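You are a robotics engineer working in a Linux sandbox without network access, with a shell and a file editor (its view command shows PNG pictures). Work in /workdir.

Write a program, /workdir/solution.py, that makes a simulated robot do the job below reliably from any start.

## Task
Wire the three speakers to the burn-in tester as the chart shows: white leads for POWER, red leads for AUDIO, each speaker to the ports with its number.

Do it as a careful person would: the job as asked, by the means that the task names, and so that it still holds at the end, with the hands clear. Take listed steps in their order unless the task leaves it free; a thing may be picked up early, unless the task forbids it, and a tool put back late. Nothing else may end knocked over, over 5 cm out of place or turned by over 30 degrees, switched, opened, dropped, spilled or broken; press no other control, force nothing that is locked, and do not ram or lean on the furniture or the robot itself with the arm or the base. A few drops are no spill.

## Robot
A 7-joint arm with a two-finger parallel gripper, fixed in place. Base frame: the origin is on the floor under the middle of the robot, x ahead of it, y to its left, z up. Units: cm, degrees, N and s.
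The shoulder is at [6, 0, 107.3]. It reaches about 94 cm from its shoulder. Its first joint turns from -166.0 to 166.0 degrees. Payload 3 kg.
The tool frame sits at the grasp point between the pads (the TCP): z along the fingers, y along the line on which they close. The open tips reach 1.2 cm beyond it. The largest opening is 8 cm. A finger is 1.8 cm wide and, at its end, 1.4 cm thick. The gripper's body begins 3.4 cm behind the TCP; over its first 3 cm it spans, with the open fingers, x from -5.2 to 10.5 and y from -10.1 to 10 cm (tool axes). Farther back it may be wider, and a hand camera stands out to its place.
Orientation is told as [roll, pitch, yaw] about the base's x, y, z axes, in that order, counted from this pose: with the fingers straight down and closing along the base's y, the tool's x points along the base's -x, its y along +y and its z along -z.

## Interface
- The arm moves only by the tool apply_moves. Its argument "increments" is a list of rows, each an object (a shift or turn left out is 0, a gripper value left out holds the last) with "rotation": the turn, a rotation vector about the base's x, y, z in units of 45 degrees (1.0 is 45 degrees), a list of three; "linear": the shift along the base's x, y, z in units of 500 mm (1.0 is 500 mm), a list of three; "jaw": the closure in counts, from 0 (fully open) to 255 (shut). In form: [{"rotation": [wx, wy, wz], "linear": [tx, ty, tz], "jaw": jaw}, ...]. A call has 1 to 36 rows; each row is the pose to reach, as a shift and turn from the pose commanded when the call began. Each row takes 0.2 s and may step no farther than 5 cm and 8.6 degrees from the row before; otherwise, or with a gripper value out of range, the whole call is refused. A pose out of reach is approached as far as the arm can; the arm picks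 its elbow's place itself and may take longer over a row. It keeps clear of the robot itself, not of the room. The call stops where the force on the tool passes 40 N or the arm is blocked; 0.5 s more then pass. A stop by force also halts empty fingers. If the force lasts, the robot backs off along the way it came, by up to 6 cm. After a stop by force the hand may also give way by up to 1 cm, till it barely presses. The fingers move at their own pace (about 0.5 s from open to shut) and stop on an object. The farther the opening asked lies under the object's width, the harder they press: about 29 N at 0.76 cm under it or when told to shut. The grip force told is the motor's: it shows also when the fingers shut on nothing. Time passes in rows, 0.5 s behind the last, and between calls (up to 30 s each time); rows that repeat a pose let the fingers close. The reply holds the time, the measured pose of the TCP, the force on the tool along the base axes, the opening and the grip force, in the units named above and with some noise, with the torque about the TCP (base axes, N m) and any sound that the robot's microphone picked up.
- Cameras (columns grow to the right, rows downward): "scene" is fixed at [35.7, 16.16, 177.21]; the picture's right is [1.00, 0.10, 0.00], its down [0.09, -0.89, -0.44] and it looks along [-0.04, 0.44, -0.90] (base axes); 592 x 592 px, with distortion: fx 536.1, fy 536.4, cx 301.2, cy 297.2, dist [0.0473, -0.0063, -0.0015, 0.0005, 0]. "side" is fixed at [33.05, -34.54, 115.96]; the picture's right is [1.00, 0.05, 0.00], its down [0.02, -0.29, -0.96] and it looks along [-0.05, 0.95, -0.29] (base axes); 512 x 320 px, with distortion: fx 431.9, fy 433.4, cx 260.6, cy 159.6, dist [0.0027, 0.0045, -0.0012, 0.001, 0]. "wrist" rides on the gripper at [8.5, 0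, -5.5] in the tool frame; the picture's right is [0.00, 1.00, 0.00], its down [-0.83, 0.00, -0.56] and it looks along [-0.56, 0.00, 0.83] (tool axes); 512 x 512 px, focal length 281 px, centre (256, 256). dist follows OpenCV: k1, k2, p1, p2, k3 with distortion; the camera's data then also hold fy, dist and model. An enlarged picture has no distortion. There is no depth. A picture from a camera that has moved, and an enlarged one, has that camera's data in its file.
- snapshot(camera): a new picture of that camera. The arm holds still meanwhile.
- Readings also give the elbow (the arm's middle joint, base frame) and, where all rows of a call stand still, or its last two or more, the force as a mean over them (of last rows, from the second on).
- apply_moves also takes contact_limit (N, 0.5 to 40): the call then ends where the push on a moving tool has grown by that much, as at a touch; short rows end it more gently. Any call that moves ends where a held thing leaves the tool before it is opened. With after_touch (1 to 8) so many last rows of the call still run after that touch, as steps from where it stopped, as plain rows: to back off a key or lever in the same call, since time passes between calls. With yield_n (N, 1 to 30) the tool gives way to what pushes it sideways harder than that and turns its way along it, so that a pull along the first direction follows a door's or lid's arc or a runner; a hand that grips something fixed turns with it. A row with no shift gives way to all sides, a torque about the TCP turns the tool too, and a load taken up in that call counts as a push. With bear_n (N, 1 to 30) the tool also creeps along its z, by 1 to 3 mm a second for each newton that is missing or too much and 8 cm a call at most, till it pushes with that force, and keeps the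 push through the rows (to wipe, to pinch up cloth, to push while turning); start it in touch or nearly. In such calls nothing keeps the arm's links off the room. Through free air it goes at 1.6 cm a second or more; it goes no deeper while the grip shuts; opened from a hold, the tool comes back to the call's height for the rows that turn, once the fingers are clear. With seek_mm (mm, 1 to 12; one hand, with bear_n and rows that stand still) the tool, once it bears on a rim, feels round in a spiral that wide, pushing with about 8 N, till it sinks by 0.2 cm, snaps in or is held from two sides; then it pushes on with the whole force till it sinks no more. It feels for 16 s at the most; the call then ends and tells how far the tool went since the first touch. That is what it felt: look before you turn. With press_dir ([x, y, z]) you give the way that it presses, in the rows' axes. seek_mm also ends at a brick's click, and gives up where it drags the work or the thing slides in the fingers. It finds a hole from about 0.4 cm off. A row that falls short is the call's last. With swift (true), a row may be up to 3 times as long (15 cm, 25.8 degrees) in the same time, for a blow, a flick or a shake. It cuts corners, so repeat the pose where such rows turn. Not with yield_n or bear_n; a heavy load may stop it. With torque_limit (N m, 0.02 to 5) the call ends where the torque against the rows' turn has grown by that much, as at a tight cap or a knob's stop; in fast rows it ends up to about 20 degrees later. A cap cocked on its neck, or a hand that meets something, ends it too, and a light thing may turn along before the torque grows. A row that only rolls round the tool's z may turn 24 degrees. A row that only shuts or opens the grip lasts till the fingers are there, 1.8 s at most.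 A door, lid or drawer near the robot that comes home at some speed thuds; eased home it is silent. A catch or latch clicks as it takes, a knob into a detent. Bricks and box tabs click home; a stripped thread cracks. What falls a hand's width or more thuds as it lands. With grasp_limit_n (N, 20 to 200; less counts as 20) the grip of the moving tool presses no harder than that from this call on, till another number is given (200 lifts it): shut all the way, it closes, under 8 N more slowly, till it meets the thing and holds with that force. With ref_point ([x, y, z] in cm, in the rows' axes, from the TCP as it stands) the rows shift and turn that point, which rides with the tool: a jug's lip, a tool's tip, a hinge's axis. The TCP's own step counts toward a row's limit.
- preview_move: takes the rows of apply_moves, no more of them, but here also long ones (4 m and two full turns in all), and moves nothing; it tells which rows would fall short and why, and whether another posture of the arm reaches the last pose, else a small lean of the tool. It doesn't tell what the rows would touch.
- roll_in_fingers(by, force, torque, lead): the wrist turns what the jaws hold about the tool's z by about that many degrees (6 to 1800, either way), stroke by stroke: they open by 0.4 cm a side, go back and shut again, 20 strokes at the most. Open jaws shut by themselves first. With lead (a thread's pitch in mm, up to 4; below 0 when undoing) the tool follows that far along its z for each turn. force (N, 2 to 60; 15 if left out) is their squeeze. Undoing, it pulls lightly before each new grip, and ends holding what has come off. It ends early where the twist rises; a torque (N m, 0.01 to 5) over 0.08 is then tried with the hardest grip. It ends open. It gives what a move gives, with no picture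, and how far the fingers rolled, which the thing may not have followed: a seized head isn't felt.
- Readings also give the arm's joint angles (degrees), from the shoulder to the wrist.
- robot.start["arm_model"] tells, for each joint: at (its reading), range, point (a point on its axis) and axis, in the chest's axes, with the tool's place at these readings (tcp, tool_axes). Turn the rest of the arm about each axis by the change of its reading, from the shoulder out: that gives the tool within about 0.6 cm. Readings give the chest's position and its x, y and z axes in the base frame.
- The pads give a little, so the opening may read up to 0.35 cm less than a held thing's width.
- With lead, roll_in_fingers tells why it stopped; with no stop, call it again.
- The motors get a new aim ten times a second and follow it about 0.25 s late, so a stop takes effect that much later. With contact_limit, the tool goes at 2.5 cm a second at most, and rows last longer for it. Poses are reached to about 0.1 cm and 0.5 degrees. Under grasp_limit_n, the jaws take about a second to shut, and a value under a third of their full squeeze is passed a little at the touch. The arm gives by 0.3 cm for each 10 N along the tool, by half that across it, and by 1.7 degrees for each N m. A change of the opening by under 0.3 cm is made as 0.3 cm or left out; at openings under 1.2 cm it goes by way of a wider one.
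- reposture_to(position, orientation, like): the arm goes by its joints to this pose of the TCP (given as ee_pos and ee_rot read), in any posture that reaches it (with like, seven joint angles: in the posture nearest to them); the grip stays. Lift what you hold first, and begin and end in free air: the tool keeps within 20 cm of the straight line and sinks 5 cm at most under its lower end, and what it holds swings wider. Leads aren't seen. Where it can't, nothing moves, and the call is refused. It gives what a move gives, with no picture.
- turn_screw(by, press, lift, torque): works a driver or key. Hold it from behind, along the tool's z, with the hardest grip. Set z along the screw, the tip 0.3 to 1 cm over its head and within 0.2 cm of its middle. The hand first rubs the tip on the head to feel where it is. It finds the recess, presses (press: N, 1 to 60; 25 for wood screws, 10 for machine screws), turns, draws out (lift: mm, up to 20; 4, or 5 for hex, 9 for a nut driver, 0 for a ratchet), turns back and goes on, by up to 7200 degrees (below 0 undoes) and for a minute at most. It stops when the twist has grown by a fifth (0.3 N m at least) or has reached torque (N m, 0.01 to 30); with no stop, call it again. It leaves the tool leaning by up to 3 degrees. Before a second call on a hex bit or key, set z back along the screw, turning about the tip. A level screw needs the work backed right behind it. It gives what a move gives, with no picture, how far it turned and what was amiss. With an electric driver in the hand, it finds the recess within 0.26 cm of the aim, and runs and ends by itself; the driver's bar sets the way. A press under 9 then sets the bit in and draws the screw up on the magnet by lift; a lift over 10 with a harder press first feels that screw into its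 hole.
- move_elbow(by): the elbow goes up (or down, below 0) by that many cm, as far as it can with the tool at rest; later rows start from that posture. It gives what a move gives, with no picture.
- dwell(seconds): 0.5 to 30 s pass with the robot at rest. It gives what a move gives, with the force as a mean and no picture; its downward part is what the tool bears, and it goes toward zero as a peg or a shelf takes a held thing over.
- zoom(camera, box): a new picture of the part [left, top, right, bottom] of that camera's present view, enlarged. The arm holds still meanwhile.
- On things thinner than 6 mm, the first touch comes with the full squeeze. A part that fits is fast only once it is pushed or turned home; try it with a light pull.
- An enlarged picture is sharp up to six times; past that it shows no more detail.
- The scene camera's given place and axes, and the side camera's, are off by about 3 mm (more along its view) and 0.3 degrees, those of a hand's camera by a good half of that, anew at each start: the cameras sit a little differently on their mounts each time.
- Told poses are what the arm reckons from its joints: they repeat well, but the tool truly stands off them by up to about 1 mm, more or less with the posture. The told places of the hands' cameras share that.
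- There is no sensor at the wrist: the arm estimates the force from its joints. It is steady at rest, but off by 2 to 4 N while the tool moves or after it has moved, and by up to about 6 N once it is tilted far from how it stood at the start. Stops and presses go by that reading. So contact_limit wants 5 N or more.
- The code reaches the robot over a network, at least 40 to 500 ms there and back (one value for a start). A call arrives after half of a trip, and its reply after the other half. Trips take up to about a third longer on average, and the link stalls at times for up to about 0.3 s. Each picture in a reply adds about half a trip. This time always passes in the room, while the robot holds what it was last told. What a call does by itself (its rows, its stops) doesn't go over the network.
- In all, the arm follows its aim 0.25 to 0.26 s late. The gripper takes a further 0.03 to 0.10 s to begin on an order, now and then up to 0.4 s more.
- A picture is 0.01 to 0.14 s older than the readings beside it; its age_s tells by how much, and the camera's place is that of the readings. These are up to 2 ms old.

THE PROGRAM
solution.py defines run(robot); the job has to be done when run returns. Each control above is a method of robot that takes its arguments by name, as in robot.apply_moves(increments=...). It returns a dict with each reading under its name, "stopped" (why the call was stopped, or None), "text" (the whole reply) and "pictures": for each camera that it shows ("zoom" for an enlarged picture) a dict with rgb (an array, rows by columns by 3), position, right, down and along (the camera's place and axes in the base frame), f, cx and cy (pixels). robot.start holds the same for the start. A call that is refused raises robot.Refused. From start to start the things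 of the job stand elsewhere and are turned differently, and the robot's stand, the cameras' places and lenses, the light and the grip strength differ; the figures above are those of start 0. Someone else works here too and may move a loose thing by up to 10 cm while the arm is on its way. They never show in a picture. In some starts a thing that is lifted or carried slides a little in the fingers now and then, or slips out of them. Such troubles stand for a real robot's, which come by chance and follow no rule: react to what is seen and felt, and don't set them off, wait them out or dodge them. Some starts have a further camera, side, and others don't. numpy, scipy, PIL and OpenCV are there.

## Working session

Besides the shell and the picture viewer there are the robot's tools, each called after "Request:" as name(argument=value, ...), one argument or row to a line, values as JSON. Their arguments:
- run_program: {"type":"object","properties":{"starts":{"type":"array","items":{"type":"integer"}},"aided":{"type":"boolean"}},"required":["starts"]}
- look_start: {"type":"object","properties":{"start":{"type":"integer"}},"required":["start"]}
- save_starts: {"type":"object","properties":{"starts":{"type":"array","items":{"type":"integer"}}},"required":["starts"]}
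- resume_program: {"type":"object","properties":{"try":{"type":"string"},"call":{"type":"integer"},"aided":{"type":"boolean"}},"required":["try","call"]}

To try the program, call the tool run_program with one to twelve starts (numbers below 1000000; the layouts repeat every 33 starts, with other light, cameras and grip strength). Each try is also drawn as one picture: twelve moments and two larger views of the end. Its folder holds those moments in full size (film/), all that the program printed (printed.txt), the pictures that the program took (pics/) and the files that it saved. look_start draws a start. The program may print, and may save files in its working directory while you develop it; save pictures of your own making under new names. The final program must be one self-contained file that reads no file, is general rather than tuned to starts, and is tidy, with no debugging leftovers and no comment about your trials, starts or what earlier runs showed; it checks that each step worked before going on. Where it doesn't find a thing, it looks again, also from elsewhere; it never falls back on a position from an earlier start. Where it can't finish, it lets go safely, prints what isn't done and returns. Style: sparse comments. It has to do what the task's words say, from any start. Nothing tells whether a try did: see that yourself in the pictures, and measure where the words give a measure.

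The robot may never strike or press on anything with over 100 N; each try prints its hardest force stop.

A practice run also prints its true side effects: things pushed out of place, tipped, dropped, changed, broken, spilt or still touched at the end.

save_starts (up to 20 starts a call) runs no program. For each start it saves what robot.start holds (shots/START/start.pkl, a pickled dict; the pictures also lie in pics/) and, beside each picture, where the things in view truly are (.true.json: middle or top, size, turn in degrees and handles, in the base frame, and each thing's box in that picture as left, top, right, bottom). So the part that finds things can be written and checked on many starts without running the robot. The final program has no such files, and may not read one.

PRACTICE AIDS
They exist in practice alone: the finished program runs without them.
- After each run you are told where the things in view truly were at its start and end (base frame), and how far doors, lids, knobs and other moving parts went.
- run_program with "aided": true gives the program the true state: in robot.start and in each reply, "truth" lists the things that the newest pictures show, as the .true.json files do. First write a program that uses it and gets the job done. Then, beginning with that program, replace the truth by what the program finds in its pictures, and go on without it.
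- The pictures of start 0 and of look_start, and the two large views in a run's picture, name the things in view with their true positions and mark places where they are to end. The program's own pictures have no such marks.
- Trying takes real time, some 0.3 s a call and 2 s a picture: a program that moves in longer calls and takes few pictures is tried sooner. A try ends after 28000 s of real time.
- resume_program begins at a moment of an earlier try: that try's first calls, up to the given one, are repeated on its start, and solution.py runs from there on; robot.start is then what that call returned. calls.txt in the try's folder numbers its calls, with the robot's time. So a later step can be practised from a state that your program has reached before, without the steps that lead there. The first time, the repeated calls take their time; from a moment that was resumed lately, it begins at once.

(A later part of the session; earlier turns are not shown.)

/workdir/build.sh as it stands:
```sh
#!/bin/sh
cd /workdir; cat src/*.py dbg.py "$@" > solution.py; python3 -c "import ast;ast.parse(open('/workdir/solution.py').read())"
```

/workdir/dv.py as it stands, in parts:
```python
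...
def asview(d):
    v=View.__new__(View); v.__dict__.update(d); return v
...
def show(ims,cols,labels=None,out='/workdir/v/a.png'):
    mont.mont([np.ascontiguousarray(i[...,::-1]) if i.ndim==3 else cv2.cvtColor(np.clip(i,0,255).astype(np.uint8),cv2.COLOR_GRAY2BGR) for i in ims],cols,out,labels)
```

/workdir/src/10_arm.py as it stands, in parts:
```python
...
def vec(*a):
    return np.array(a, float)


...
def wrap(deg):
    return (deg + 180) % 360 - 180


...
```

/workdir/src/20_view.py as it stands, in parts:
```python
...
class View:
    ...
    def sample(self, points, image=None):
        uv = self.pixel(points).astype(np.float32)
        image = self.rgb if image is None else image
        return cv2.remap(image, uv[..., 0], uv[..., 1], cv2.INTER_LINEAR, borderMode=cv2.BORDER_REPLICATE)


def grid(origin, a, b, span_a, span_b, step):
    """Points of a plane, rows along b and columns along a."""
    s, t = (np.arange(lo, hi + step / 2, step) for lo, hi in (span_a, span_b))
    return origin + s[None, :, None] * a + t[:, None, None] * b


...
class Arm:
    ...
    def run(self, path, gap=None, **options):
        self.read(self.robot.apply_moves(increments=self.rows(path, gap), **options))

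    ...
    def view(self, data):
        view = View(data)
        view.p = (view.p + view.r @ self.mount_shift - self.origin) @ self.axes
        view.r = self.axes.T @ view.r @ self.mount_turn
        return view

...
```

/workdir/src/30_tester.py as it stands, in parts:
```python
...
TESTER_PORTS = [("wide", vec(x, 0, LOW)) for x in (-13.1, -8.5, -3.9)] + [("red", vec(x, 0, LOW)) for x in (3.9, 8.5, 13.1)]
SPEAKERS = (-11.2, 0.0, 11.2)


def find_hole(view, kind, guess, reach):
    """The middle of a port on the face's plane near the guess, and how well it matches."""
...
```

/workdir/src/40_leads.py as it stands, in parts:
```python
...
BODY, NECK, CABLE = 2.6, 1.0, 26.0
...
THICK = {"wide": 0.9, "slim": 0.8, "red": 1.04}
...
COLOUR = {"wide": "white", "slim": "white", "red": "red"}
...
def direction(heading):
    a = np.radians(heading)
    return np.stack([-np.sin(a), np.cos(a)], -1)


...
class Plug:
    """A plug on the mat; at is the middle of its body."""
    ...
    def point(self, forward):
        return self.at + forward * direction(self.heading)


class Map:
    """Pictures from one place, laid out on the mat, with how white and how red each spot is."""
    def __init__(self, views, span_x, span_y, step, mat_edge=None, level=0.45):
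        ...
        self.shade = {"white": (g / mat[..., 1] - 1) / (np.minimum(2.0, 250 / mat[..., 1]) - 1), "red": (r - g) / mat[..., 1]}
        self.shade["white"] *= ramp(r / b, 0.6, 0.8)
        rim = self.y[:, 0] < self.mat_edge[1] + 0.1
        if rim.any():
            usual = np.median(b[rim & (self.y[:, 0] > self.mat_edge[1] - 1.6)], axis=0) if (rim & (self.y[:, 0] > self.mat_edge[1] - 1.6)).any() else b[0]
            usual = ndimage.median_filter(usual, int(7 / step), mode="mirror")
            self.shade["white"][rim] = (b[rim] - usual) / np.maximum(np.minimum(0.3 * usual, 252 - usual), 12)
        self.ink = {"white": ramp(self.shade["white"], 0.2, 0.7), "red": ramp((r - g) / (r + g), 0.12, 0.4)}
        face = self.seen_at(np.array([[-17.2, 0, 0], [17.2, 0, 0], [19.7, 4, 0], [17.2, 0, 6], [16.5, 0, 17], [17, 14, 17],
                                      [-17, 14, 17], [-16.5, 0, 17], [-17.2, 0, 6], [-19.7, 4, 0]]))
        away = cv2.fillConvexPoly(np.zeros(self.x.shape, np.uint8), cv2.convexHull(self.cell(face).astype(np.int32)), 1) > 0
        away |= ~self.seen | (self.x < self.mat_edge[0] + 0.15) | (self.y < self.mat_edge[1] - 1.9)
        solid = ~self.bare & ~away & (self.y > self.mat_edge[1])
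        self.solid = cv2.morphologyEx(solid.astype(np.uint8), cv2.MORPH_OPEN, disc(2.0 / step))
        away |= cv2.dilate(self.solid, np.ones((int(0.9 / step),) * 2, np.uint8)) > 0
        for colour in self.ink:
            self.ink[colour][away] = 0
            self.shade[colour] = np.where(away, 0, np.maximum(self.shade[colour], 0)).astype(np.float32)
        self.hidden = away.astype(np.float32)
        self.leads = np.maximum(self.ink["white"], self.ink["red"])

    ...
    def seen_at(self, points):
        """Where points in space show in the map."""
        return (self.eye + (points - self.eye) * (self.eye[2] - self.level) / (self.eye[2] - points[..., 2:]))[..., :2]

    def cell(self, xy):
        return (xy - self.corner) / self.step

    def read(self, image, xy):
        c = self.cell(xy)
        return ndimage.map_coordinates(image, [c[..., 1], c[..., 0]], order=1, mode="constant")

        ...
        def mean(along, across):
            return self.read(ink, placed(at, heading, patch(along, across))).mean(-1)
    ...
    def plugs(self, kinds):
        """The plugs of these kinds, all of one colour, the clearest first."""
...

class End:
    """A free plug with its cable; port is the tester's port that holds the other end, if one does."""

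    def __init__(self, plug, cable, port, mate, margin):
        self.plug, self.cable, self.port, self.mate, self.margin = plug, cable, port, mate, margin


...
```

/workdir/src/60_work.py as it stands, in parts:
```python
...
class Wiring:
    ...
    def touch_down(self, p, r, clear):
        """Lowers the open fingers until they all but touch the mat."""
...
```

```bash
cd /workdir && cat src/60_work.py; cat dv.py
```

```text
# ---------------------------------------------------------------- the work

def note(*a):
    pass


class Wiring:
    def __init__(self, robot):
        self.robot, self.arm = robot, Arm(robot)
        self.speakers = list(SPEAKERS)
        self.done = {"tester": set(), "speaker": set()}
        self.failures = []
        self.survey = self.room = self.mat_edge = None

    def port(self, side, index):
        kind, place = TESTER_PORTS[index]
        if side == "tester":
            return place
        return vec(self.speakers[index % 3] + (1.9 if kind == "red" else -1.9), 0, HIGH)

    def travel(self, stops):
        strain, posture = self.arm.best_posture(stops)
        if posture is None:
            raise Trouble("out of reach")
        self.arm.repose(*stops[0], posture)

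    def find_tester(self):
        pictures = self.robot.start["pictures"]
        for camera in ("scene", "wrist", "side"):
            found = camera in pictures and find_buttons(View(pictures[camera]), 74)
            if found:
                return found
        raise Trouble("no tester")

    def calibrate(self):
        arm = self.arm
        stops = [(vec(0, -24, HIGH_ABOVE), hand(0, 0)), (vec(0, -26, 11), hand(0, 0))]
        stops += [(vec(x, -10, 10.5), hand(0, 22)) for x in (-10, 0, 10)] + [(vec(10, -12, HIGH_ABOVE), hand(0, 10))]
        self.travel(stops)
        arm.go(stops[1], gap=8.1)
        sights = [(arm.zoom_pixel((256 + 128 * side, 370), 6), side, arm.width) for side in (-1, 1)]
        arm.grip(0)
        shut = arm.zoom_pixel((256, 370), 6)
        arm.mount_shift, arm.mount_turn, miss = fit_mount(sights + [(shut, side, arm.width) for side in (-1, 1)])
        views = []
        for stop in stops[2:5]:
            arm.go(stop, gap=8.1)
            views.append(arm.zoom(vec(stop[0][0], 0, 7.5), 2.1))
        origin, yaw, res = fit_tester(views)
        note('calibrated', arm.mount_shift, miss, origin, yaw, res)
        arm.go(stops[5])
        arm.shift_frame(origin, yaw)

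    def look_around(self):
        arm = self.arm
        self.travel([(vec(5, -17, 48), hand(0, -12))])
        views = [arm.zoom(vec(x, -12, 0), 2.6) for x in (-25, 35, 5)]
        self.survey = Map(views, (-42, 50), (-29, 10), 0.08, self.mat_edge)
        self.mat_edge = self.survey.mat_edge
        self.room = Room(self.survey, [self.port(side, i) for side in self.done for i in self.done[side]])
        ends = []
        for colour, group in (("white", {0, 1, 2}), ("red", {3, 4, 5})):
            waiting = sorted(group & self.done["tester"] - self.done["speaker"])
            loose = len(group - self.done["tester"])
            if loose or waiting and len(self.done["tester"]) == 6:
                ends += find_ends(self.survey, colour, waiting, loose)
        note('survey', self.survey, ends, views)
        return ends

    def jobs(self, ends):
        """What could be done next with each end whose lead is known for sure."""
        sure = [e for e in ends if e.margin > 4]
        if len(self.done["tester"]) == 6:
            return [Job(e, "speaker", e.port, self.port("speaker", e.port), self.speakers[e.port % 3]) for e in sure]
        jobs = []
        for end in (e for e in sure if e.mate and e.plug.kind != "slim"):
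            free = [i for i in range(6) if i not in self.done["tester"] and TESTER_PORTS[i][0] == end.plug.kind]
            tails = [e.mate.at[1] for e in ends if e.mate and e.plug.kind == end.plug.kind and e.mate.at[0] > e.plug.at[0]]
            rank = sum(y < end.mate.at[1] for y in tails) if end.mate.at[0] > end.plug.at[0] else 0
            index = free[min(rank, len(free) - 1)]
            port = self.port("tester", index)
            jobs.append(Job(end, "tester", index, port, min(SPEAKERS, key=lambda x: abs(x - port[0]))))
        return jobs

    def choose_job(self, ends):
        rated = []
        for job in self.jobs(ends):
            plug = job.end.plug
            crowd = crowding(self.survey, plug)
            strain = job.plan(self.arm, self.room) if crowd < 0.06 and plug.at[1] > self.mat_edge[1] - 0.8 else np.inf
            note('job', plug.kind, plug.at, round(plug.heading), job.index, round(crowd, 2), round(strain, 1))
            tried = sum(np.linalg.norm(plug.at - f) < 2.5 for f in self.failures)
            if strain < EASY and tried < 2:
                liking = 4 * (plug.kind != "red") + 5 * (plug.heading < 0) if job.side == "tester" else -0.05 * plug.at[0]
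                rated.append((0.3 * strain + 20 * crowd + 6 * tried + liking, job))
        return min(rated, key=lambda t: t[0])[1] if rated else None

    def choose_shift(self, ends):
        side = "speaker" if len(self.done["tester"]) == 6 else "tester"
        goodness = Goodness(self.arm, self.room, self.survey, side)
        options = []
        for end in ends:
            if side == "tester" and end.margin > 4 and (end.mate is None or end.plug.kind == "slim"):
                continue
            group = (end.port // 3 if end.plug is None else int(end.plug.kind == "red")) * 3
            ports = [end.port] * (end.mate is None) if end.margin > 4 or end.plug is None else self.done["tester"] & {group, group + 1, group + 2}
            anchors = [self.port("tester", i)[:2] - (0, BODY + NECK) for i in ports]
            for shift in shifts(self.survey, self.room, goodness, end, anchors, self.failures):
                shift.cost += 2 * (side == "tester" and end.plug is not None and end.plug.heading < 0)
                options.append(shift)
        best = None
        for shift in sorted(options, key=lambda s: s.cost)[:60]:
            if best and shift.cost > best.cost:
                break
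            if not self.room.blocks(shift.stops()):
                strain, shift.posture = self.arm.best_posture(shift.stops())
                shift.cost += 0.3 * max(0, strain - 3)
                if strain < EASY and (best is None or shift.cost < best.cost):
                    best = shift
        return best

    def touch_down(self, p, r, clear):
        """Lowers the open fingers until they all but touch the mat."""
        arm = self.arm
        arm.go((p + 1.3 * Z, r))
        for _ in range(2):
            arm.line(p - 0.3 * Z, r, step=0.15, rest=0, contact_limit=6)
            if arm.p[2] < p[2] + clear:
                arm.line(raised(p[:2], arm.p[2] + (0.04 if arm.stopped else 0.2)), r)
                return
        raise Trouble("the fingers came down on something")

    def look_closely(self, at, kinds):
        view = self.arm.zoom(raised(at, 0.4), 2.6)
        close = Map([view], at[0] + vec(-5, 5), at[1] + vec(-5, 5), 0.04, self.mat_edge)
        return view, close, close.plugs(kinds)

    def take(self, job):
        arm, plug = self.arm, job.end.plug
        stops = job.stops(plug)
        arm.repose(*stops[0], job.posture)
        arm.go((raised(stops[1][0][:2], HOVER), stops[1][1]), gap=WIDTH[plug.kind] + 1.0)
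        view, close, plugs = self.look_closely(plug.at, [plug.kind])
        plugs = [p for p in plugs if np.linalg.norm(p.at - plug.at) < 1.2 and abs(wrap(p.heading - plug.heading)) < 20]
        note('close', view, close, plug, plugs)
        if not plugs:
            raise Trouble("the plug is no longer where it was seen")
        stops = job.stops(plug)
        self.touch_down(*stops[1], 0.25)
        arm.grip(0)
        note('gripped', plug.kind, arm.p, arm.width)
        if not -0.3 < arm.width - WIDTH[plug.kind] < 0.1:
            raise Trouble("the fingers did not close on the plug")
        arm.go(*stops[2:])
        if arm.width < WIDTH[plug.kind] - 0.3:
            raise Trouble("the plug slipped out")

    def plug_in(self, job):
        arm, kind = self.arm, job.end.plug.kind
        lean, back = PICK[job.side]
        r = hand(0, PLUG_IN_LEAN[job.side])
        note('held', arm.zoom_pixel((256, 352), 6), kind, job.side)
        tip = hand(0, lean).T @ vec(0, back + TIP[kind], THICK[kind] / 2 - tip_height(lean))
        arm.go((job.port + vec(0, -5.5, -0.3), r))
        view = arm.zoom(job.port, 5)
        hole, score = find_hole(view, kind, job.port, 0.3)
        note('hole', view, hole - job.port, score)
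        if score < 0.7:
            hole = job.port
        touch = hole - r @ tip
        arm.go((touch - 0.6 * Y, r))
        arm.line(touch - 0.15 * Y, r)
        sent = arm.p.copy()
        rest = arm.force.copy()
        seated = False
        for _ in range(25):
            step = vec(0, 0.15, 0) + (touch - arm.p) * vec(0.5, 0, 0.5) * (arm.p[1] < touch[1])
            sent += step
            arm.line(arm.p + step, arm.r, rest=1)
            seated = "snap" in arm.reply["text"]
            note('push', arm.p - touch, arm.force - rest, arm.width, seated, arm.stopped)
            if seated or arm.stopped or (rest - arm.force)[1] > 28 or arm.p[1] > -1.95 + 0.5 * (job.side == "speaker"):
                break
        if not arm.stopped:
            arm.line(arm.p + (arm.p - sent), arm.r)
        note('pushed', kind, job.side, job.index, seated)
        if not seated:
            arm.go((touch - 3 * Y, r))
            raise Trouble("the plug did not snap in")
        arm.grip(WIDTH[kind] + 0.8)
        self.done[job.side].add(job.index)
        arm.go((arm.p + vec(0, -0.6, 2), r), (vec(arm.p[0], -6, arm.p[2] + 8), r), (vec(arm.p[0], -10, HIGH_ABOVE), r))

    def shift(self, shift):
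        arm, stops = self.arm, shift.stops()
        note('shift', vars(shift))
        arm.repose(*stops[0], shift.posture)
        arm.go((stops[1][0] + 4 * Z, stops[1][1]), gap=shift.gap)
        self.touch_down(*stops[1], 0.6)
        arm.grip(0)
        note('gripped', 'cable', arm.p, arm.width)
        if arm.width < 0.08:
            raise Trouble("the fingers missed the lead")
        arm.go(*stops[2:-1])
        arm.grip(arm.width + 1.2)
        arm.go(stops[-1])

    def back_off(self):
        """Lays down what the fingers hold and rises clear."""
        arm = self.arm
        if arm.reply["grasp_force"] > 5 and arm.width > 0.08 and arm.p[2] > 2.5:
            spot = vec(arm.p[0], min(arm.p[1], -14), arm.p[2])
            arm.line(spot)
            arm.line(raised(spot[:2], 2.4), contact_limit=10, rest=0, step=1.0)
        arm.grip(max(arm.width, 1.2) + 1.0)
        arm.line(raised(arm.p[:2], max(arm.p[2], HIGH_ABOVE)))

    def work(self):
        self.arm.shift_frame(*self.find_tester())
        self.calibrate()
        for _ in range(ROUNDS):
            if len(self.done["speaker"]) == 6:
                break
            ends = self.look_around()
            job = self.choose_job(ends)
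            shift = None if job else self.choose_shift(ends)
            if not job and not shift:
                note('stuck')
                break
            try:
                if job:
                    self.take(job)
                    self.plug_in(job)
                else:
                    self.failures.append(shift.at)
                    self.shift(shift)
            except Trouble as trouble:
                note('trouble', str(trouble), self.arm.reply['text'][-300:])
                if job:
                    self.failures.append(job.end.plug.at)
                self.back_off()
        print(self.done)


ROUNDS = 22


def run(robot):
    Wiring(robot).work()
import pickle,glob,sys,json,os,time,mont
for _f in sorted(glob.glob('/workdir/src/*.py')): exec(compile(open(_f).read(),_f,'exec'))
np.set_printoptions(precision=2,suppress=True,linewidth=200)
def asview(d):
    v=View.__new__(View); v.__dict__.update(d); return v
def loadlog(run):
    o,M,log=pickle.load(open(run+'/log.pkl','rb'))
    return o,M,[(l[0],asview(l[1]))+l[2:] if isinstance(l[1],dict) and 'rgb' in l[1] else l for l in log]
def show(ims,cols,labels=None,out='/workdir/v/a.png'):
    mont.mont([np.ascontiguousarray(i[...,::-1]) if i.ndim==3 else cv2.cvtColor(np.clip(i,0,255).astype(np.uint8),cv2.COLOR_GRAY2BGR) for i in ims],cols,out,labels)
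```

```bash
cd /workdir && ./build.sh && ls runs | tail -3
```

```text
011_start31
011_start6
011_start7
```

Request:
run_program(
  starts=[0,1,3,6],
  aided=true,
)

```text
start 0: the program ran to its end; ended at 386 s after 257 calls; force stops 0; side effects: none; picture: runs/012_start0/film.png
truly, at the start (base frame, cm): white power lead middle [31.3, 61.5, 74.2]; wide white plug middle [19.3, 70.8, 74.4], turned 53.0 degrees; slim white plug middle [43.2, 52.3, 74.4], turned -128.0 degrees; red audio lead middle [40.1, 48.9, 74.6]; red plug middle [38.4, 64.1, 74.6], turned -169.0 degrees; red plug middle [43.1, 33.7, 74.5], turned 12.0 degrees; white power lead middle [18.5, 58.0, 74.2]; wide white plug middle [9.8, 70.4, 74.4], turned 35.0 degrees; slim white plug middle [27.1, 45.7, 74.4], turned -145.0 degrees; red audio lead middle [44.5, 53.6, 74.2]; red plug middle [35.0, 65.8, 74.5], turned 38.0 degrees; red plug middle [53.9, 41.5, 74.5], turned -142.0 degrees; white power lead middle [29.4, 69.0, 74.2]; wide white plug middle [19.6, 80.5, 74.4], turned 40.0 degrees; slim white plug middle [39.0, 57.5, 74.4], turned -140.0 degrees; red audio lead middle [43.8, 43.2, 74.4]
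truly, at the end (base frame, cm): white power lead middle [20.2, 58.5, 74.2]; wide white plug middle [12.4, 69.3, 74.4], turned 11.0 degrees; slim white plug middle [32.8, 58.5, 74.4], turned -62.0 degrees; red audio lead middle [34.8, 51.3, 74.7]; red plug middle [38.2, 63.7, 74.6], turned 148.0 degrees; red plug middle [41.2, 38.0, 74.5], turned 33.0 degrees; white power lead middle [13.5, 61.5, 74.2]; wide white plug middle [9.9, 75.6, 74.4], turned -4.0 degrees; slim white plug middle [22.8, 50.3, 74.4], turned -131.0 degrees; red audio lead middle [44.3, 53.5, 74.3]; red plug middle [34.9, 65.7, 74.5], turned 34.0 degrees; red plug middle [53.9, 41.5, 74.5], turned -142.0 degrees; white power lead middle [29.4, 69.0, 74.2]; wide white plug middle [19.6, 80.5, 74.4], turned 40.0 degrees; slim white plug middle [39.0, 57.5, 74.4], turned -140.0 degrees; red audio lead middle [43.6, 43.0, 74.3]
{'tester': set(), 'speaker': set()}

start 1: the program ran to its end; ended at 368 s after 248 calls; force stops 0; side effects: none; picture: runs/012_start1/film.png
truly, at the start (base frame, cm): white power lead middle [13.6, 53.0, 74.2]; wide white plug middle [4.0, 64.8, 74.4], turned 39.0 degrees; slim white plug middle [23.0, 41.3, 74.4], turned -141.0 degrees; red audio lead middle [54.2, 26.9, 74.7]; red plug middle [42.7, 36.9, 74.5], turned 51.0 degrees; red plug middle [64.5, 15.5, 74.5], turned -139.0 degrees; white power lead middle [18.1, 55.5, 74.2]; wide white plug middle [7.4, 66.1, 74.4], turned 45.0 degrees; slim white plug middle [28.7, 44.8, 74.4], turned -135.0 degrees; red audio lead middle [44.3, 40.8, 74.3]; red plug middle [32.6, 50.8, 74.5], turned 53.0 degrees; red plug middle [54.7, 29.4, 74.5], turned -143.0 degrees; white power lead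 middle [30.0, 63.0, 74.2]; wide white plug middle [21.9, 75.8, 74.4], turned 32.0 degrees; slim white plug middle [38.0, 50.3, 74.4], turned -148.0 degrees; red audio lead middle [58.0, 30.4, 74.7]
truly, at the end (base frame, cm): white power lead middle [13.6, 53.0, 74.2]; wide white plug middle [4.0, 64.8, 74.4], turned 39.0 degrees; slim white plug middle [23.0, 41.3, 74.4], turned -141.0 degrees; red audio lead middle [43.8, 31.5, 74.5]; red plug middle [30.9, 39.9, 74.5], turned 56.0 degrees; red plug middle [56.7, 23.0, 74.6], turned -125.0 degrees; white power lead middle [20.7, 52.7, 74.2]; wide white plug middle [10.3, 63.7, 74.4], turned 44.0 degrees; slim white plug middle [31.4, 42.2, 74.4], turned -130.0 degrees; red audio lead middle [44.3, 40.8, 74.3]; red plug middle [32.6, 50.8, 74.5], turned 53.0 degrees; red plug middle [54.7, 29.5, 74.5], turned -143.0 degrees; white power lead middle [23.4, 60.5, 74.2]; wide white plug middle [10.4, 68.3, 74.4], turned 61.0 degrees; slim white plug middle [35.9, 52.2, 74.4], turned -125.0 degrees; red audio lead middle [57.9, 30.4, 74.8]
{'tester': set(), 'speaker': set()}

start 3: the program ran to its end; ended at 456 s after 239 calls; force stops 0; side effects: none; picture: runs/012_start3/film.png
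truly, at the start (base frame, cm): white power lead middle [51.7, 37.9, 74.2]; wide white plug middle [51.6, 53.1, 74.4], turned 0.0 degrees; slim white plug middle [51.8, 22.9, 74.4], turned -180.0 degrees; red audio lead middle [55.5, -1.8, 74.2]; red plug middle [55.6, 13.6, 74.5], turned -1.0 degrees; red plug middle [55.3, -17.2, 74.5], turned 179.0 degrees; white power lead middle [68.7, 36.2, 74.4]; wide white plug middle [65.4, 50.9, 74.4], turned 11.0 degrees; slim white plug middle [71.6, 21.4, 74.4], turned -171.0 degrees; red audio lead middle [59.8, 10.8, 74.2]; red plug middle [59.2, 26.2, 74.5], turned 2.0 degrees; red plug middle [60.2, -4.6, 74.5], turned -178.0 degrees; white power lead middle [70.0, 30.0, 74.2]; wide white plug middle [73.1, 44.8, 74.4], turned -12.0 degrees; slim white plug middle [67.0, 15.3, 74.4], turned 168.0 degrees; red audio lead middle [61.9, -2.2, 74.2]
truly, at the end (base frame, cm): white power lead middle [51.7, 37.9, 74.2]; wide white plug middle [51.6, 53.1, 74.4], turned 0.0 degrees; slim white plug middle [51.8, 22.9, 74.4], turned -180.0 degrees; red audio lead middle [56.1, 2.2, 74.2]; red plug middle [56.2, 17.5, 74.5], turned 2.0 degrees; red plug middle [55.5, -13.2, 74.5], turned 177.0 degrees; white power lead middle [68.7, 36.2, 74.4]; wide white plug middle [65.4, 50.9, 74.4], turned 11.0 degrees; slim white plug middle [71.6, 21.4, 74.4], turned -171.0 degrees; red audio lead middle [58.5, 14.3, 74.2]; red plug middle [57.0, 29.7, 74.5], turned 6.0 degrees; red plug middle [60.1, -1.0, 74.5], turned -174.0 degrees; white power lead middle [70.0, 30.0, 74.2]; wide white plug middle [73.1, 44.8, 74.4], turned -12.0 degrees; slim white plug middle [67.0, 15.3, 74.4], turned 168.0 degrees; red audio lead middle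 [61.9, -2.2, 74.2]
{'tester': set(), 'speaker': set()}

start 6: the program ran to its end; ended at 351 s after 239 calls; force stops 0; side effects: none; picture: runs/012_start6/film.png
truly, at the start (base frame, cm): white power lead middle [41.6, 23.3, 74.2]; wide white plug middle [41.6, 38.4, 74.4], turned 0.0 degrees; slim white plug middle [41.7, 8.2, 74.4], turned -180.0 degrees; red audio lead middle [49.0, -19.1, 74.2]; red plug middle [46.1, -3.9, 74.5], turned 11.0 degrees; red plug middle [51.8, -34.2, 74.5], turned -169.0 degrees; white power lead middle [55.4, 18.2, 74.4]; wide white plug middle [46.0, 29.8, 74.5], turned 47.0 degrees; slim white plug middle [62.0, 4.8, 74.4], turned -160.0 degrees; red audio lead middle [58.5, -4.4, 74.4]; red plug middle [62.7, 10.2, 74.6], turned -26.0 degrees; red plug middle [57.8, -19.7, 74.5], turned -176.0 degrees; white power lead middle [55.0, 26.9, 74.2]; wide white plug middle [58.0, 41.8, 74.4], turned -11.0 degrees; slim white plug middle [52.4, 12.2, 74.4], turned 171.0 degrees; red audio lead middle [53.1, -11.4, 74.2]
truly, at the end (base frame, cm): white power lead middle [41.6, 23.3, 74.2]; wide white plug middle [41.6, 38.4, 74.4], turned 0.0 degrees; slim white plug middle [41.7, 8.2, 74.4], turned -180.0 degrees; red audio lead middle [48.2, -15.2, 74.2]; red plug middle [45.3, 0.0, 74.5], turned 11.0 degrees; red plug middle [51.1, -30.3, 74.5], turned -169.0 degrees; white power lead middle [55.4, 18.2, 74.4]; wide white plug middle [46.0, 29.8, 74.5], turned 47.0 degrees; slim white plug middle [62.0, 4.8, 74.4], turned -160.0 degrees; red audio lead middle [58.5, -4.4, 74.4]; red plug middle [62.7, 10.2, 74.6], turned -26.0 degrees; red plug middle [57.8, -19.7, 74.5], turned -176.0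 degrees; white power lead middle [55.0, 26.9, 74.2]; wide white plug middle [58.0, 41.8, 74.4], turned -11.0 degrees; slim white plug middle [52.4, 12.2, 74.4], turned 171.0 degrees; red audio lead middle [49.7, -4.4, 74.2]
{'tester': set(), 'speaker': set()}
```

```bash
cd /workdir && grep -v ' job ' runs/012_start0/log.txt | cut -c1-260 | head -60
```

```text
0 t12 calibrated [ 0.05  0.01 -0.21] 3.17 [ 0.29 -0.03  0.12] 0.03 0.60
1 t16 survey w@[-23. -11.]:23 w@[-29. -18.]:24 s@[ 8. -7.]:23 w@[-29.  -4.]:19 s@[  2. -23.]:24 s@[ 1. -6.]:19 r@[-4. -2.]:24 r@[23. -7.]:24 r@[ 20. -20.]:24 r@[ -0. -16.]:24 r@[-8. -3.]:24 r@[ 30. -12.]:24
11 t23 close
12 t23 trouble the plug is no longer where it was seen 0.05, -0.12, -0.2]
grip_width: 1.98
grasp_force: 0.0
joint angles: [-8.0, 55.6, 65.6, 119.8, -27.2, 41.4, -80.2]
elbow: [34.79, 3.62, 122.3]
joints allow a turn about the tool's z of: [240.0, -150.0]
chest position: [-0.0, -0.01, 107.3]
chest axes: [[1.0, 0.0, 0.0], [0.0, 1.0, 0.0], [0.0, 0.0, 1.0]]
13 t29 survey w@[-29.  -4.]:16 w@[-29. -18.]:23 s@[ 8. -7.]:23 w@[-23. -11.]:23 s@[  2. -23.]:23 s@[ 2. -6.]:16 r@[-4. -2.]:24 r@[ -0. -16.]:23 r@[23. -7.]:24 r@[ 20. -20.]:24 r@[-8. -3.]:24 r@[ 29. -12.]:23
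23 t36 close
24 t36 trouble the plug is no longer where it was seen 01, -0.05, -0.21]
grip_width: 2.59
grasp_force: 0.0
joint angles: [30.4, 59.9, 56.4, 106.0, -55.6, 21.5, -12.3]
elbow: [28.11, 20.91, 119.2]
joints allow a turn about the tool's z of: [210.0, -200.0]
chest position: [-0.0, -0.01, 107.3]
chest axes: [[1.0, 0.0, 0.0], [0.0, 1.0, 0.0], [0.0, 0.0, 1.0]]
25 t41 survey w@[-29.  -4.]:19 w@[-23. -11.]:23 w@[-29. -18.]:22 s@[ 8. -7.]:23 s@[  2. -23.]:22 s@[ 1. -6.]:19 r@[-4. -2.]:24 r@[ -0. -16.]:24 r@[23. -7.]:24 r@[ 20. -20.]:24 r@[-8. -3.]:24 r@[ 30. -12.]:24
35 t49 close
36 t49 trouble the plug is no longer where it was seen e: [0.11, -0.1, 0.1]
grip_width: 1.98
grasp_force: 0.1
joint angles: [93.9, 41.6, -53.9, 120.3, 0.9, 34.9, 93.7]
elbow: [11.01, 25.0, 127.69]
joints allow a turn about the tool's z of: [60.0, -330.0]
chest position: [-0.0, -0.01, 107.3]
chest axes: [[1.0, 0.0, 0.0], [0.0, 1.0, 0.0], [0.0, 0.0, 1.0]]
37 t54 survey w@[-23. -11.]:23 w@[-29.  -4.]:19 s@[ 8. -7.]:23 w@[-29. -18.]:22 s@[  2. -23.]:22 s@[ 1. -6.]:19 r@[-4. -2.]:24 r@[22. -7.]:24 r@[ 20. -20.]:24 r@[ -0. -16.]:24 r@[-8. -3.]:24 r@[ 30. -12.]:24
47 t61 close
48 t61 trouble the plug is no longer where it was seen 0.12, -0.1, -0.19]
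grip_width: 1.98
grasp_force: 0.1
joint angles: [-8.2, 55.4, 65.5, 120.1, -26.7, 41.0, -80.3]
elbow: [34.71, 3.5, 122.38]
joints allow a turn about the tool's z of: [240.0, -150.0]
chest position: [-0.0, -0.01, 107.3]
chest axes: [[1.0, 0.0, 0.0], [0.0, 1.0, 0.0], [0.0, 0.0, 1.0]]
49 t67 survey w@[-29.  -4.]:19 w@[-23. -11.]:23 w@[-29. -18.]:24 s@[ 8. -7.]:23 s@[  2. -23.]:24 s@[ 1. -6.]:19 r@[-4. -2.]:24 r@[ 20. -20.]:24 r@[22. -7.]:24 r@[ -0. -16.]:22 r@[-8. -3.]:24 r@[ 29. -12.]:22
59 t74 close
60 t74 trouble the plug is no longer where it was seen .26, 0.09, -0.28]
grip_width: 2.59
grasp_force: 0.0
joint angles: [30.2, 60.3, 56.7, 105.9, -57.2, 21.7, -11.0]
elbow: [28.19, 20.89, 119.0]
joints allow a turn about the tool's z of: [210.0, -200.0]
chest position: [-0.0, -0.01, 107.3]
chest axes: [[1.0, 0.0, 0.0], [0.0, 1.0, 0.0], [0.0, 0.0, 1.0]]
61 t79 survey w@[-23. -11.]:23 w@[-29.  -4.]:15 w@[-29. -18.]:23 s@[ 8. -7.]:23 s@[  2. -23.]:23 s@[ 2. -6.]:15 r@[-4. -2.]:24 r@[ -0. -16.]:24 r@[23. -7.]:24 r@[ 20. -20.]:24 r@[-8. -3.]:24 r@[ 29. -12.]:24
71 t86 close
72 t86 trouble the plug is no longer where it was seen e: [0.19, -0.1, 0.16]
grip_width: 1.98
grasp_force: 0.1
joint angles: [93.9, 41.5, -53.8, 120.5, 0.8, 34.7, 93.6]
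elbow: [11.02, 25.0, 127.7]
joints allow a turn about the tool's z of: [60.0, -330.0]
chest position: [-0.0, -0.01, 107.3]
```

```bash
cd /workdir && cat >> dv.py <<'E'
def _rv(x):
    if isinstance(x,dict) and x.get('_view'):
        d=dict(x); d['rgb']=cv2.imdecode(d['rgb'],1); return asview(d)
    if isinstance(x,list): return [_rv(v) for v in x]
    return x
def load(run,tags=None):
    if not run.startswith('runs'): run='runs/'+run
    out=[]
    with open('/workdir/'+run+'/log.pkl','rb') as f:
        while True:
            try: e=pickle.load(f)
            except EOFError: break
            if tags is None or e['tag'] in tags: e['a']=_rv(e['a']); out.append(e)
    return out
def asplug(d): return d and Plug(d['kind'],d['at'],d['heading'],d['score'])
E
cat > t2.py <<'E'
from dv import *
ims=[]
for s in (0,1,3,6):
    L=load('012_start%d'%s,['close'])
    for e in L[:3]:
        v=e['a'][0]; p=asplug(e['a'][2]); m=Map([v],p.at[0]+vec(-5,5),p.at[1]+vec(-5,5),0.04,e['mat_edge'])
        ims+= [v.rgb, cv2.resize(m.ink[COLOUR[p.kind]]*255,(512,512))]
        print(p.kind,p.at,p.heading,[(q.at,q.score) for q in m.plugs([p.kind])])
show(ims,6)
E
python3 t2.py; cat mont.py
```

```text
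red [ -0.29 -15.85] 104.55737465112912 []
wide [-29.05 -17.89] 79.01996864690517 []
red [ 29.51 -12.35] -91.77661919261101 []
red [ 13.14 -13.13] 95.2079470773491 []
wide [-32.81 -17.36] 88.47887086905371 []
red [ 13.17 -13.11] 95.35756572624757 []
red [ -7.13 -15.11] 90.44654823488821 []
red [  5.49 -18.76] 88.55695000501214 []
wide [-34.38 -22.72] 88.3548949444172 []
red [  5.43 -13.23] 96.23344339874711 []
red [ 13.25 -18.13] 99.55626781679871 []
wide [-29.55 -22.97] 88.95548043697619 []
import sys,cv2,numpy as np
def mont(ims,cols,out,labels=None):
    h=max(i.shape[0] for i in ims); w=max(i.shape[1] for i in ims)
    rows=(len(ims)+cols-1)//cols
    M=np.zeros((rows*h,cols*w,3),np.uint8)
    for k,i in enumerate(ims):
        r,c=divmod(k,cols); M[r*h:r*h+i.shape[0],c*w:c*w+i.shape[1]]=i
        if labels: cv2.putText(M,str(labels[k]),(c*w+4,r*h+18),0,0.6,(0,255,255),2)
    cv2.imwrite(out,M)
if __name__=='__main__':
    mont([cv2.imread(f) for f in sys.argv[3:]],int(sys.argv[2]),sys.argv[1],[f.split('/')[-1][:-4] for f in sys.argv[3:]])
```

View /workdir/v/a.png

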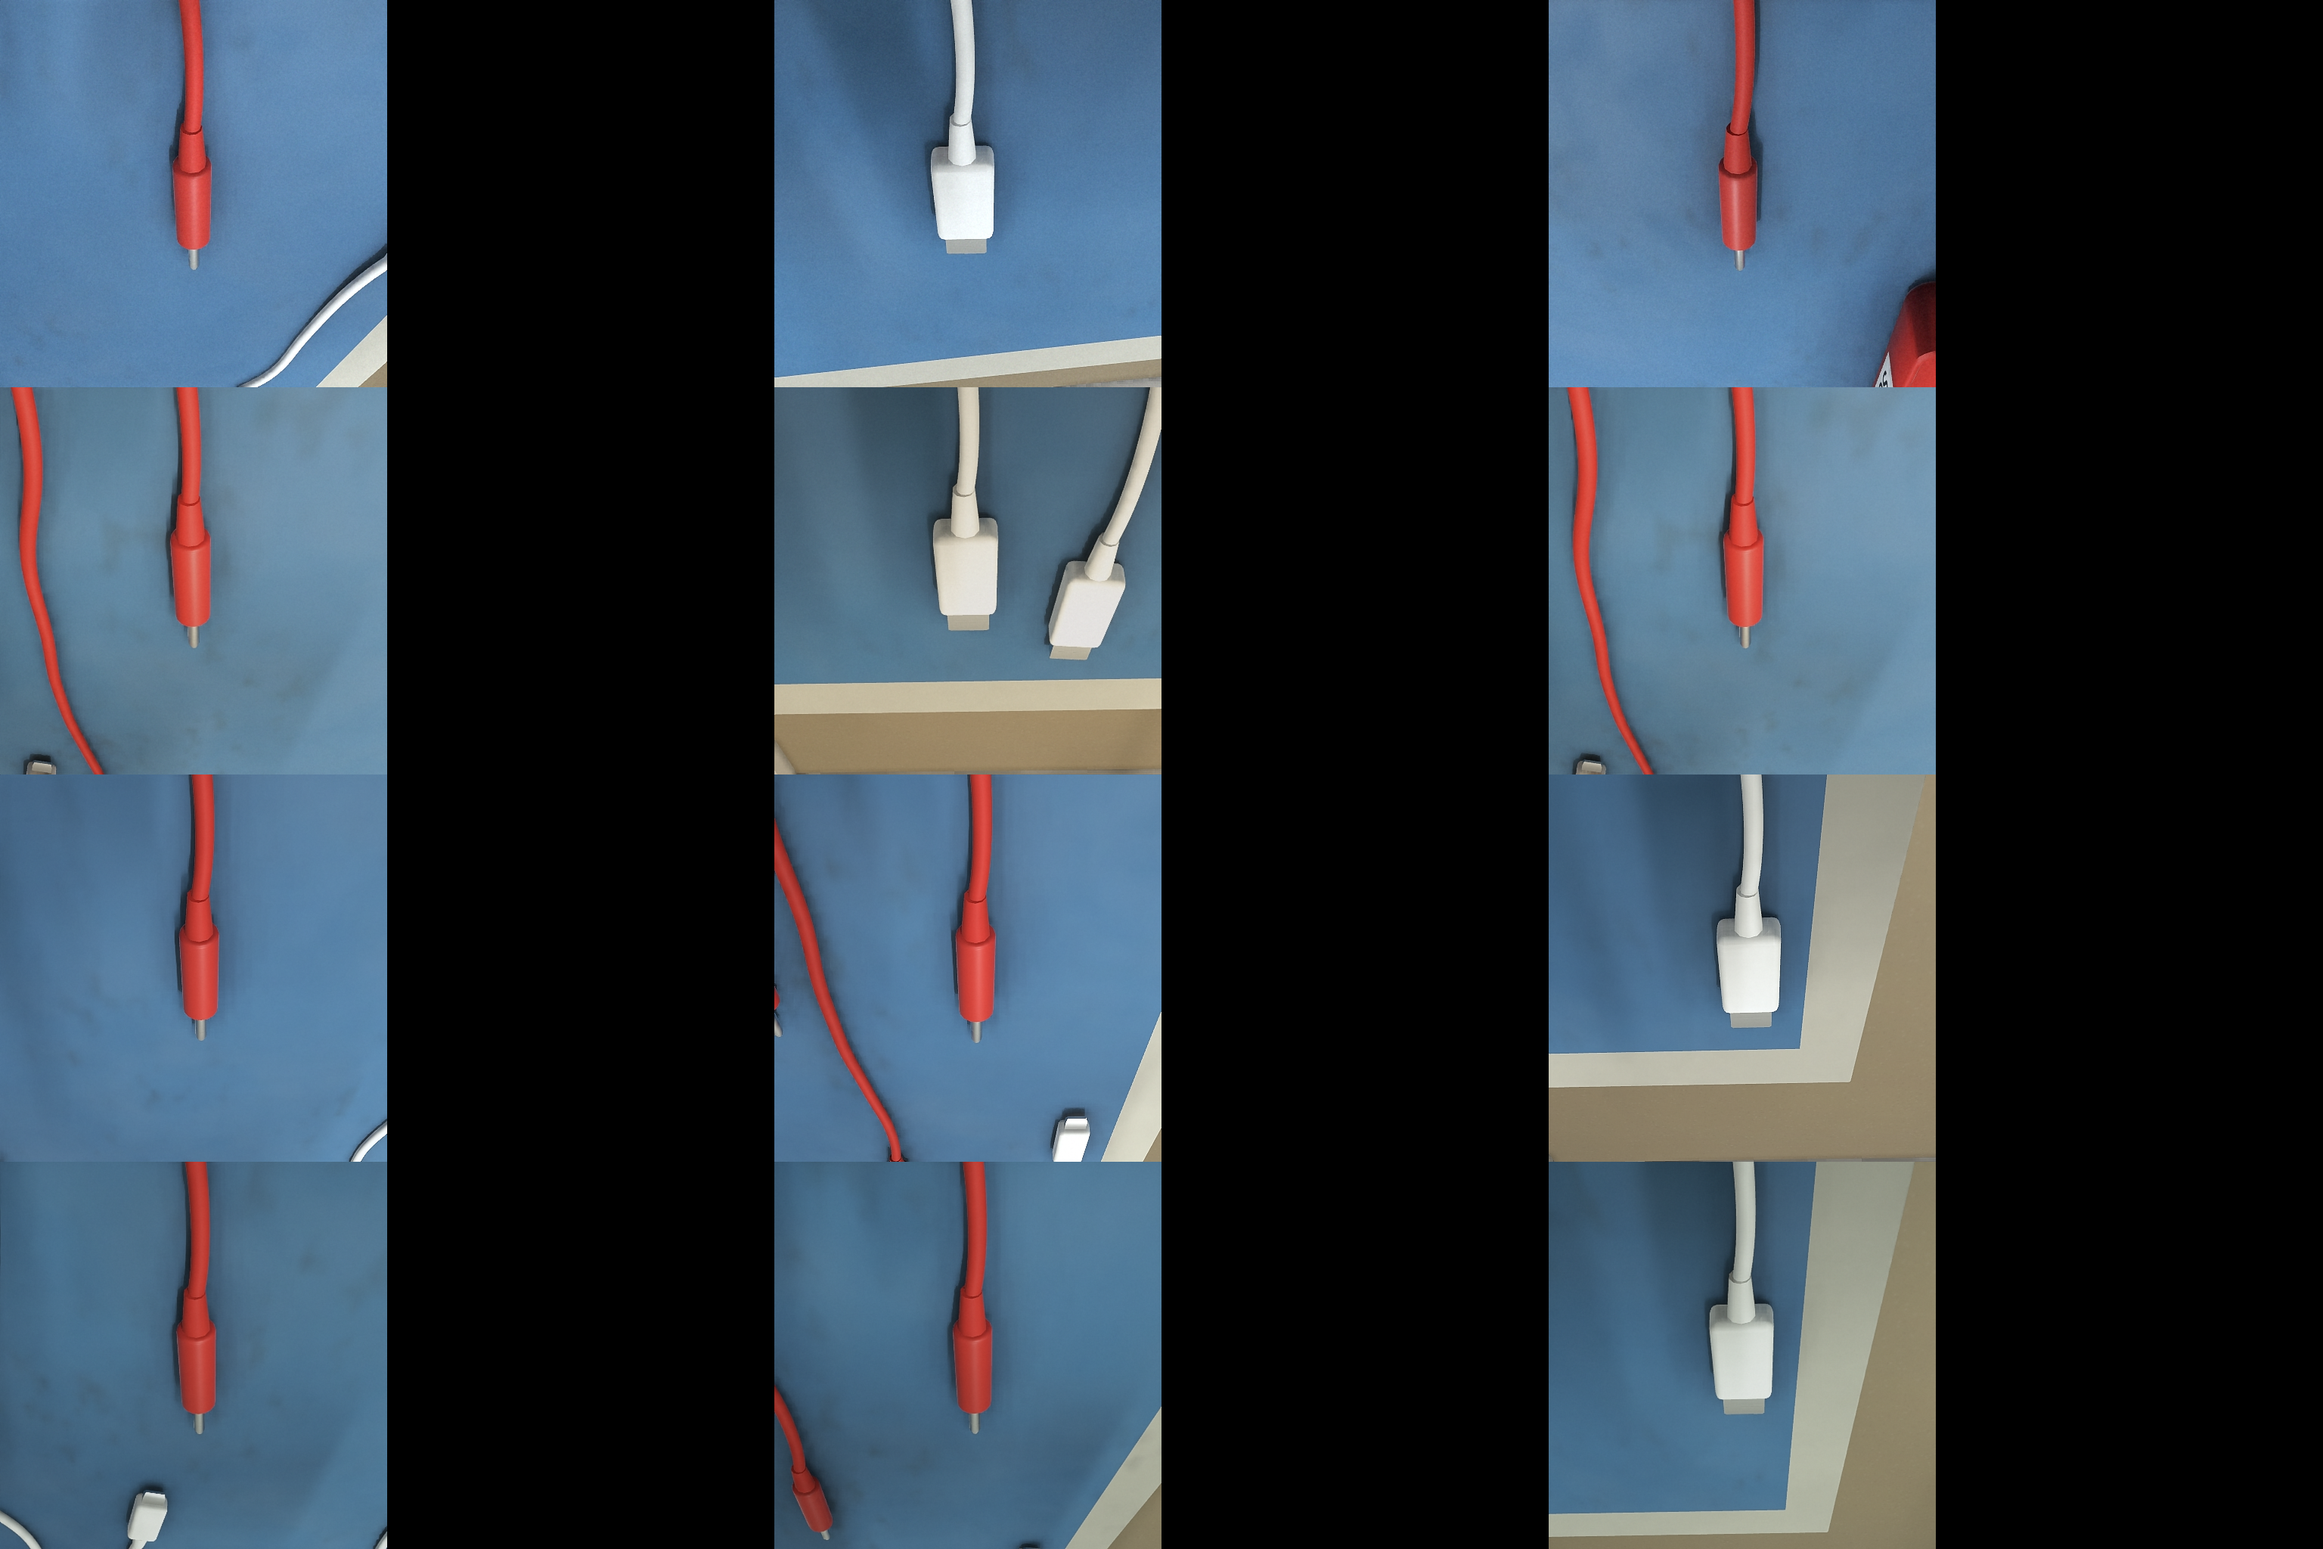

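```bash
cd /workdir && python3 - <<'E'
import re
s=open('src/40_leads.py').read()
old=s[s.index("        face = self.seen_at("):s.index("        solid = ~self.bare")]
new='''        away = (abs(self.x) < 17.2) & (self.y > 0)
        if self.eye[2] > 25:
            outline = cv2.convexHull(self.cell(self.seen_at(TESTER_OUTLINE)).astype(np.int32))
            away |= cv2.fillConvexPoly(np.zeros(self.x.shape, np.uint8), outline, 1) > 0
        away |= ~self.seen | (self.x < self.mat_edge[0] + 0.15) | (self.y < self.mat_edge[1] - 1.9)
'''
s=s.replace(old,new)
s=s.replace('''class End:''','''def front_edge(view, plug):
    """How far the front of a plug's body lies ahead of where it was thought to be."""
    ahead, left = (np.r_[direction(plug.heading + a), 0] for a in (0, 90))
    top = np.r_[plug.point(BODY / 2), THICK[plug.kind] - 0.03]
    strip = view.sample(grid(top, left, ahead, (-0.16, 0.16), (-1.0, 1.0), 0.02)).mean(1)
    tone = strip[:, 0] - strip[:, 1] if plug.kind == "red" else strip.sum(1)
    drop = -ndimage.gaussian_filter1d(tone, 1.5, order=1)
    first = np.argmax(drop > 0.4 * drop.max())
    return (first + drop[first:first + 6].argmax()) * 0.02 - 1.0


class End:''')
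open('src/40_leads.py','w').write(s)
s=open('src/30_tester.py').read()
s=s.replace('''SPEAKERS = (-11.2, 0.0, 11.2)
''','''SPEAKERS = (-11.2, 0.0, 11.2)
TESTER_OUTLINE = np.array([(s * x, y, z) for s in (1, -1) for x, y, z in
                           ((17.2, 0, 0), (19.7, 4, 0), (17.2, 0, 6), (16.5, 0, 17), (17, 14, 17))])
''')
open('src/30_tester.py','w').write(s)
E
cat > t2.py <<'E'
from dv import *
OFF={'wide':1.35,'slim':1.475,'red':1.1}
for s in (0,1,3,6):
    L=load('012_start%d'%s,['close'])
    for e in L[:5]+L[-2:]:
        v=e['a'][0]; p=asplug(e['a'][2]); t0=time.time(); m=Map([v],p.at[0]+vec(-5,5),p.at[1]+vec(-5,5),0.04,e['mat_edge'])
        Q=m.plugs([p.kind]); q=min(Q,key=lambda q:np.linalg.norm(q.at-p.at)); 
        t=min(e['truth'],key=lambda t:np.linalg.norm(t[1][:2]-p.at)); 
        d=direction(t[2]); n=direction(t[2]+90); tf=t[1][:2]+OFF[p.kind]*d
        f=front_edge(v,q)
        print(p.kind,'z%.2f'%t[1][2],'survey err',vec((p.point(1.3)-tf)@d,(p.point(1.3)-tf)@n,wrap(p.heading-t[2])),'close',vec((q.point(1.3)-tf)@d,(q.at-tf)@n,wrap(q.heading-t[2])),'%.2f'%q.score,'front %.2f'%((q.point(1.3+f)-tf)@d),'%.1fs'%(time.time()-t0))
E
python3 t2.py
```

```text
red z0.28 survey err [  -4.7     6.26 -155.62] close [  -5.11    6.6  -154.05] 0.97 front -4.73 0.1s
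wide z0.28 survey err [ 0.2   0.09 -1.16] close [ 0.43 -0.01 -1.01] 1.00 front -0.03 0.1s
red z0.38 survey err [ 7.5  -4.48  5.04] close [ 7.99 -4.59  4.88] 0.97 front 7.67 0.1s
red z0.28 survey err [  -4.7     6.29 -155.48] close [  -5.17    6.55 -153.76] 0.97 front -4.72 0.1s
wide z0.28 survey err [ 0.24  0.12 -1.21] close [ 0.47  0.01 -0.94] 1.00 front -0.01 0.1s
wide z0.28 survey err [ 0.05  0.24 -0.37] close [ 0.22 -0.02 -1.14] 1.00 front -0.10 0.1s
wide z0.28 survey err [ 0.2   0.2  -0.19] close [ 0.29  0.   -0.93] 1.00 front -0.05 0.1s
red z0.29 survey err [ 0.09 -0.14 -0.73] close [ 0.26 -0.1   0.58] 0.99 front 0.00 0.1s
wide z0.19 survey err [ 0.19 -0.2  -1.46] close [ 0.23 -0.09 -1.11] 1.00 front -0.19 0.1s
red z0.29 survey err [ 0.06 -0.15 -0.58] close [ 0.3  -0.11  0.8 ] 0.99 front 0.00 0.1s
red z0.29 survey err [-0.01 -0.16 -0.36] close [ 0.26 -0.01  1.15] 0.99 front -0.24 0.1s
red z0.39 survey err [0.   0.27 6.97] close [0.37 0.08 6.8 ] 1.00 front -0.04 0.2s
wide z0.19 survey err [ 0.38 -0.15 -1.18] close [ 0.18 -0.1  -1.69] 1.00 front -0.18 0.1s
wide z0.19 survey err [ 0.23 -0.19 -1.21] close [ 0.17 -0.1  -0.84] 1.00 front -0.26 0.1s
red z0.44 survey err [ 0.06 -0.27 -1.51] close [ 0.37 -0.12 -0.26] 1.00 front -0.03 0.1s
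red z0.44 survey err [ 0.05 -0.21 -0.4 ] close [ 0.25 -0.06  0.47] 1.00 front 0.01 0.1s
wide z0.34 survey err [ 0.16 -0.24 -1.6 ] close [ 0.3  -0.05 -0.48] 1.00 front -0.08 0.1s
red z0.44 survey err [0.13 6.97 1.49] close [0.76 6.9  1.45] 0.98 front 0.42 0.1s
wide z0.34 survey err [ 0.18 -0.35 -2.42] close [ 0.3  -0.04 -1.03] 1.00 front -0.06 0.1s
red z0.34 survey err [   0.92   -4.69 -169.08] close [   0.58   -4.69 -167.19] 1.00 front 0.97 0.1s
red z0.44 survey err [-0.12 -0.22 -2.06] close [ 0.35 -0.05 -0.49] 1.00 front -0.05 0.1s
red z0.26 survey err [   6.35   -0.1  -164.93] close [   5.74   -0.01 -163.65] 1.00 front 6.16 0.1s
red z0.36 survey err [-0.18 -0.21 -1.61] close [ 0.37 -0.06 -0.12] 1.00 front 0.03 0.1s
wide z0.26 survey err [ 0.13 -0.05 -1.21] close [ 0.3  -0.02 -1.  ] 1.00 front -0.14 0.1s
wide z0.26 survey err [ 0.19 -0.15 -2.31] close [ 0.28 -0.01 -1.8 ] 1.00 front -0.14 0.1s
red z0.26 survey err [   6.36   -0.09 -164.78] close [   5.75   -0.02 -163.9 ] 1.00 front 6.19 0.1s
red z0.26 survey err [   0.02   -5.11 -165.12] close [  -0.52   -4.99 -163.97] 1.00 front -0.08 0.1s
red z0.36 survey err [-0.47 -3.87 12.4 ] close [-0.53 -4.3  11.85] 1.00 front -0.79 0.1s
```

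```bash
cd /workdir && python3 - <<'E'
s=open('src/60_work.py').read()
s=s.replace('''        stops = job.stops(plug)
        self.touch_down(*stops[1], 0.25)''','''        plug = plugs[0]
        plug.at = plug.point(front_edge(view, plug) + 0.05)
        stops = job.stops(plug)
        self.touch_down(*stops[1], 0.25)''')
s=s.replace("self.arm.reply['text'][-300:]","self.arm.stopped")
open('src/60_work.py','w').write(s)
E
./build.sh
```

```text
(no output)
```

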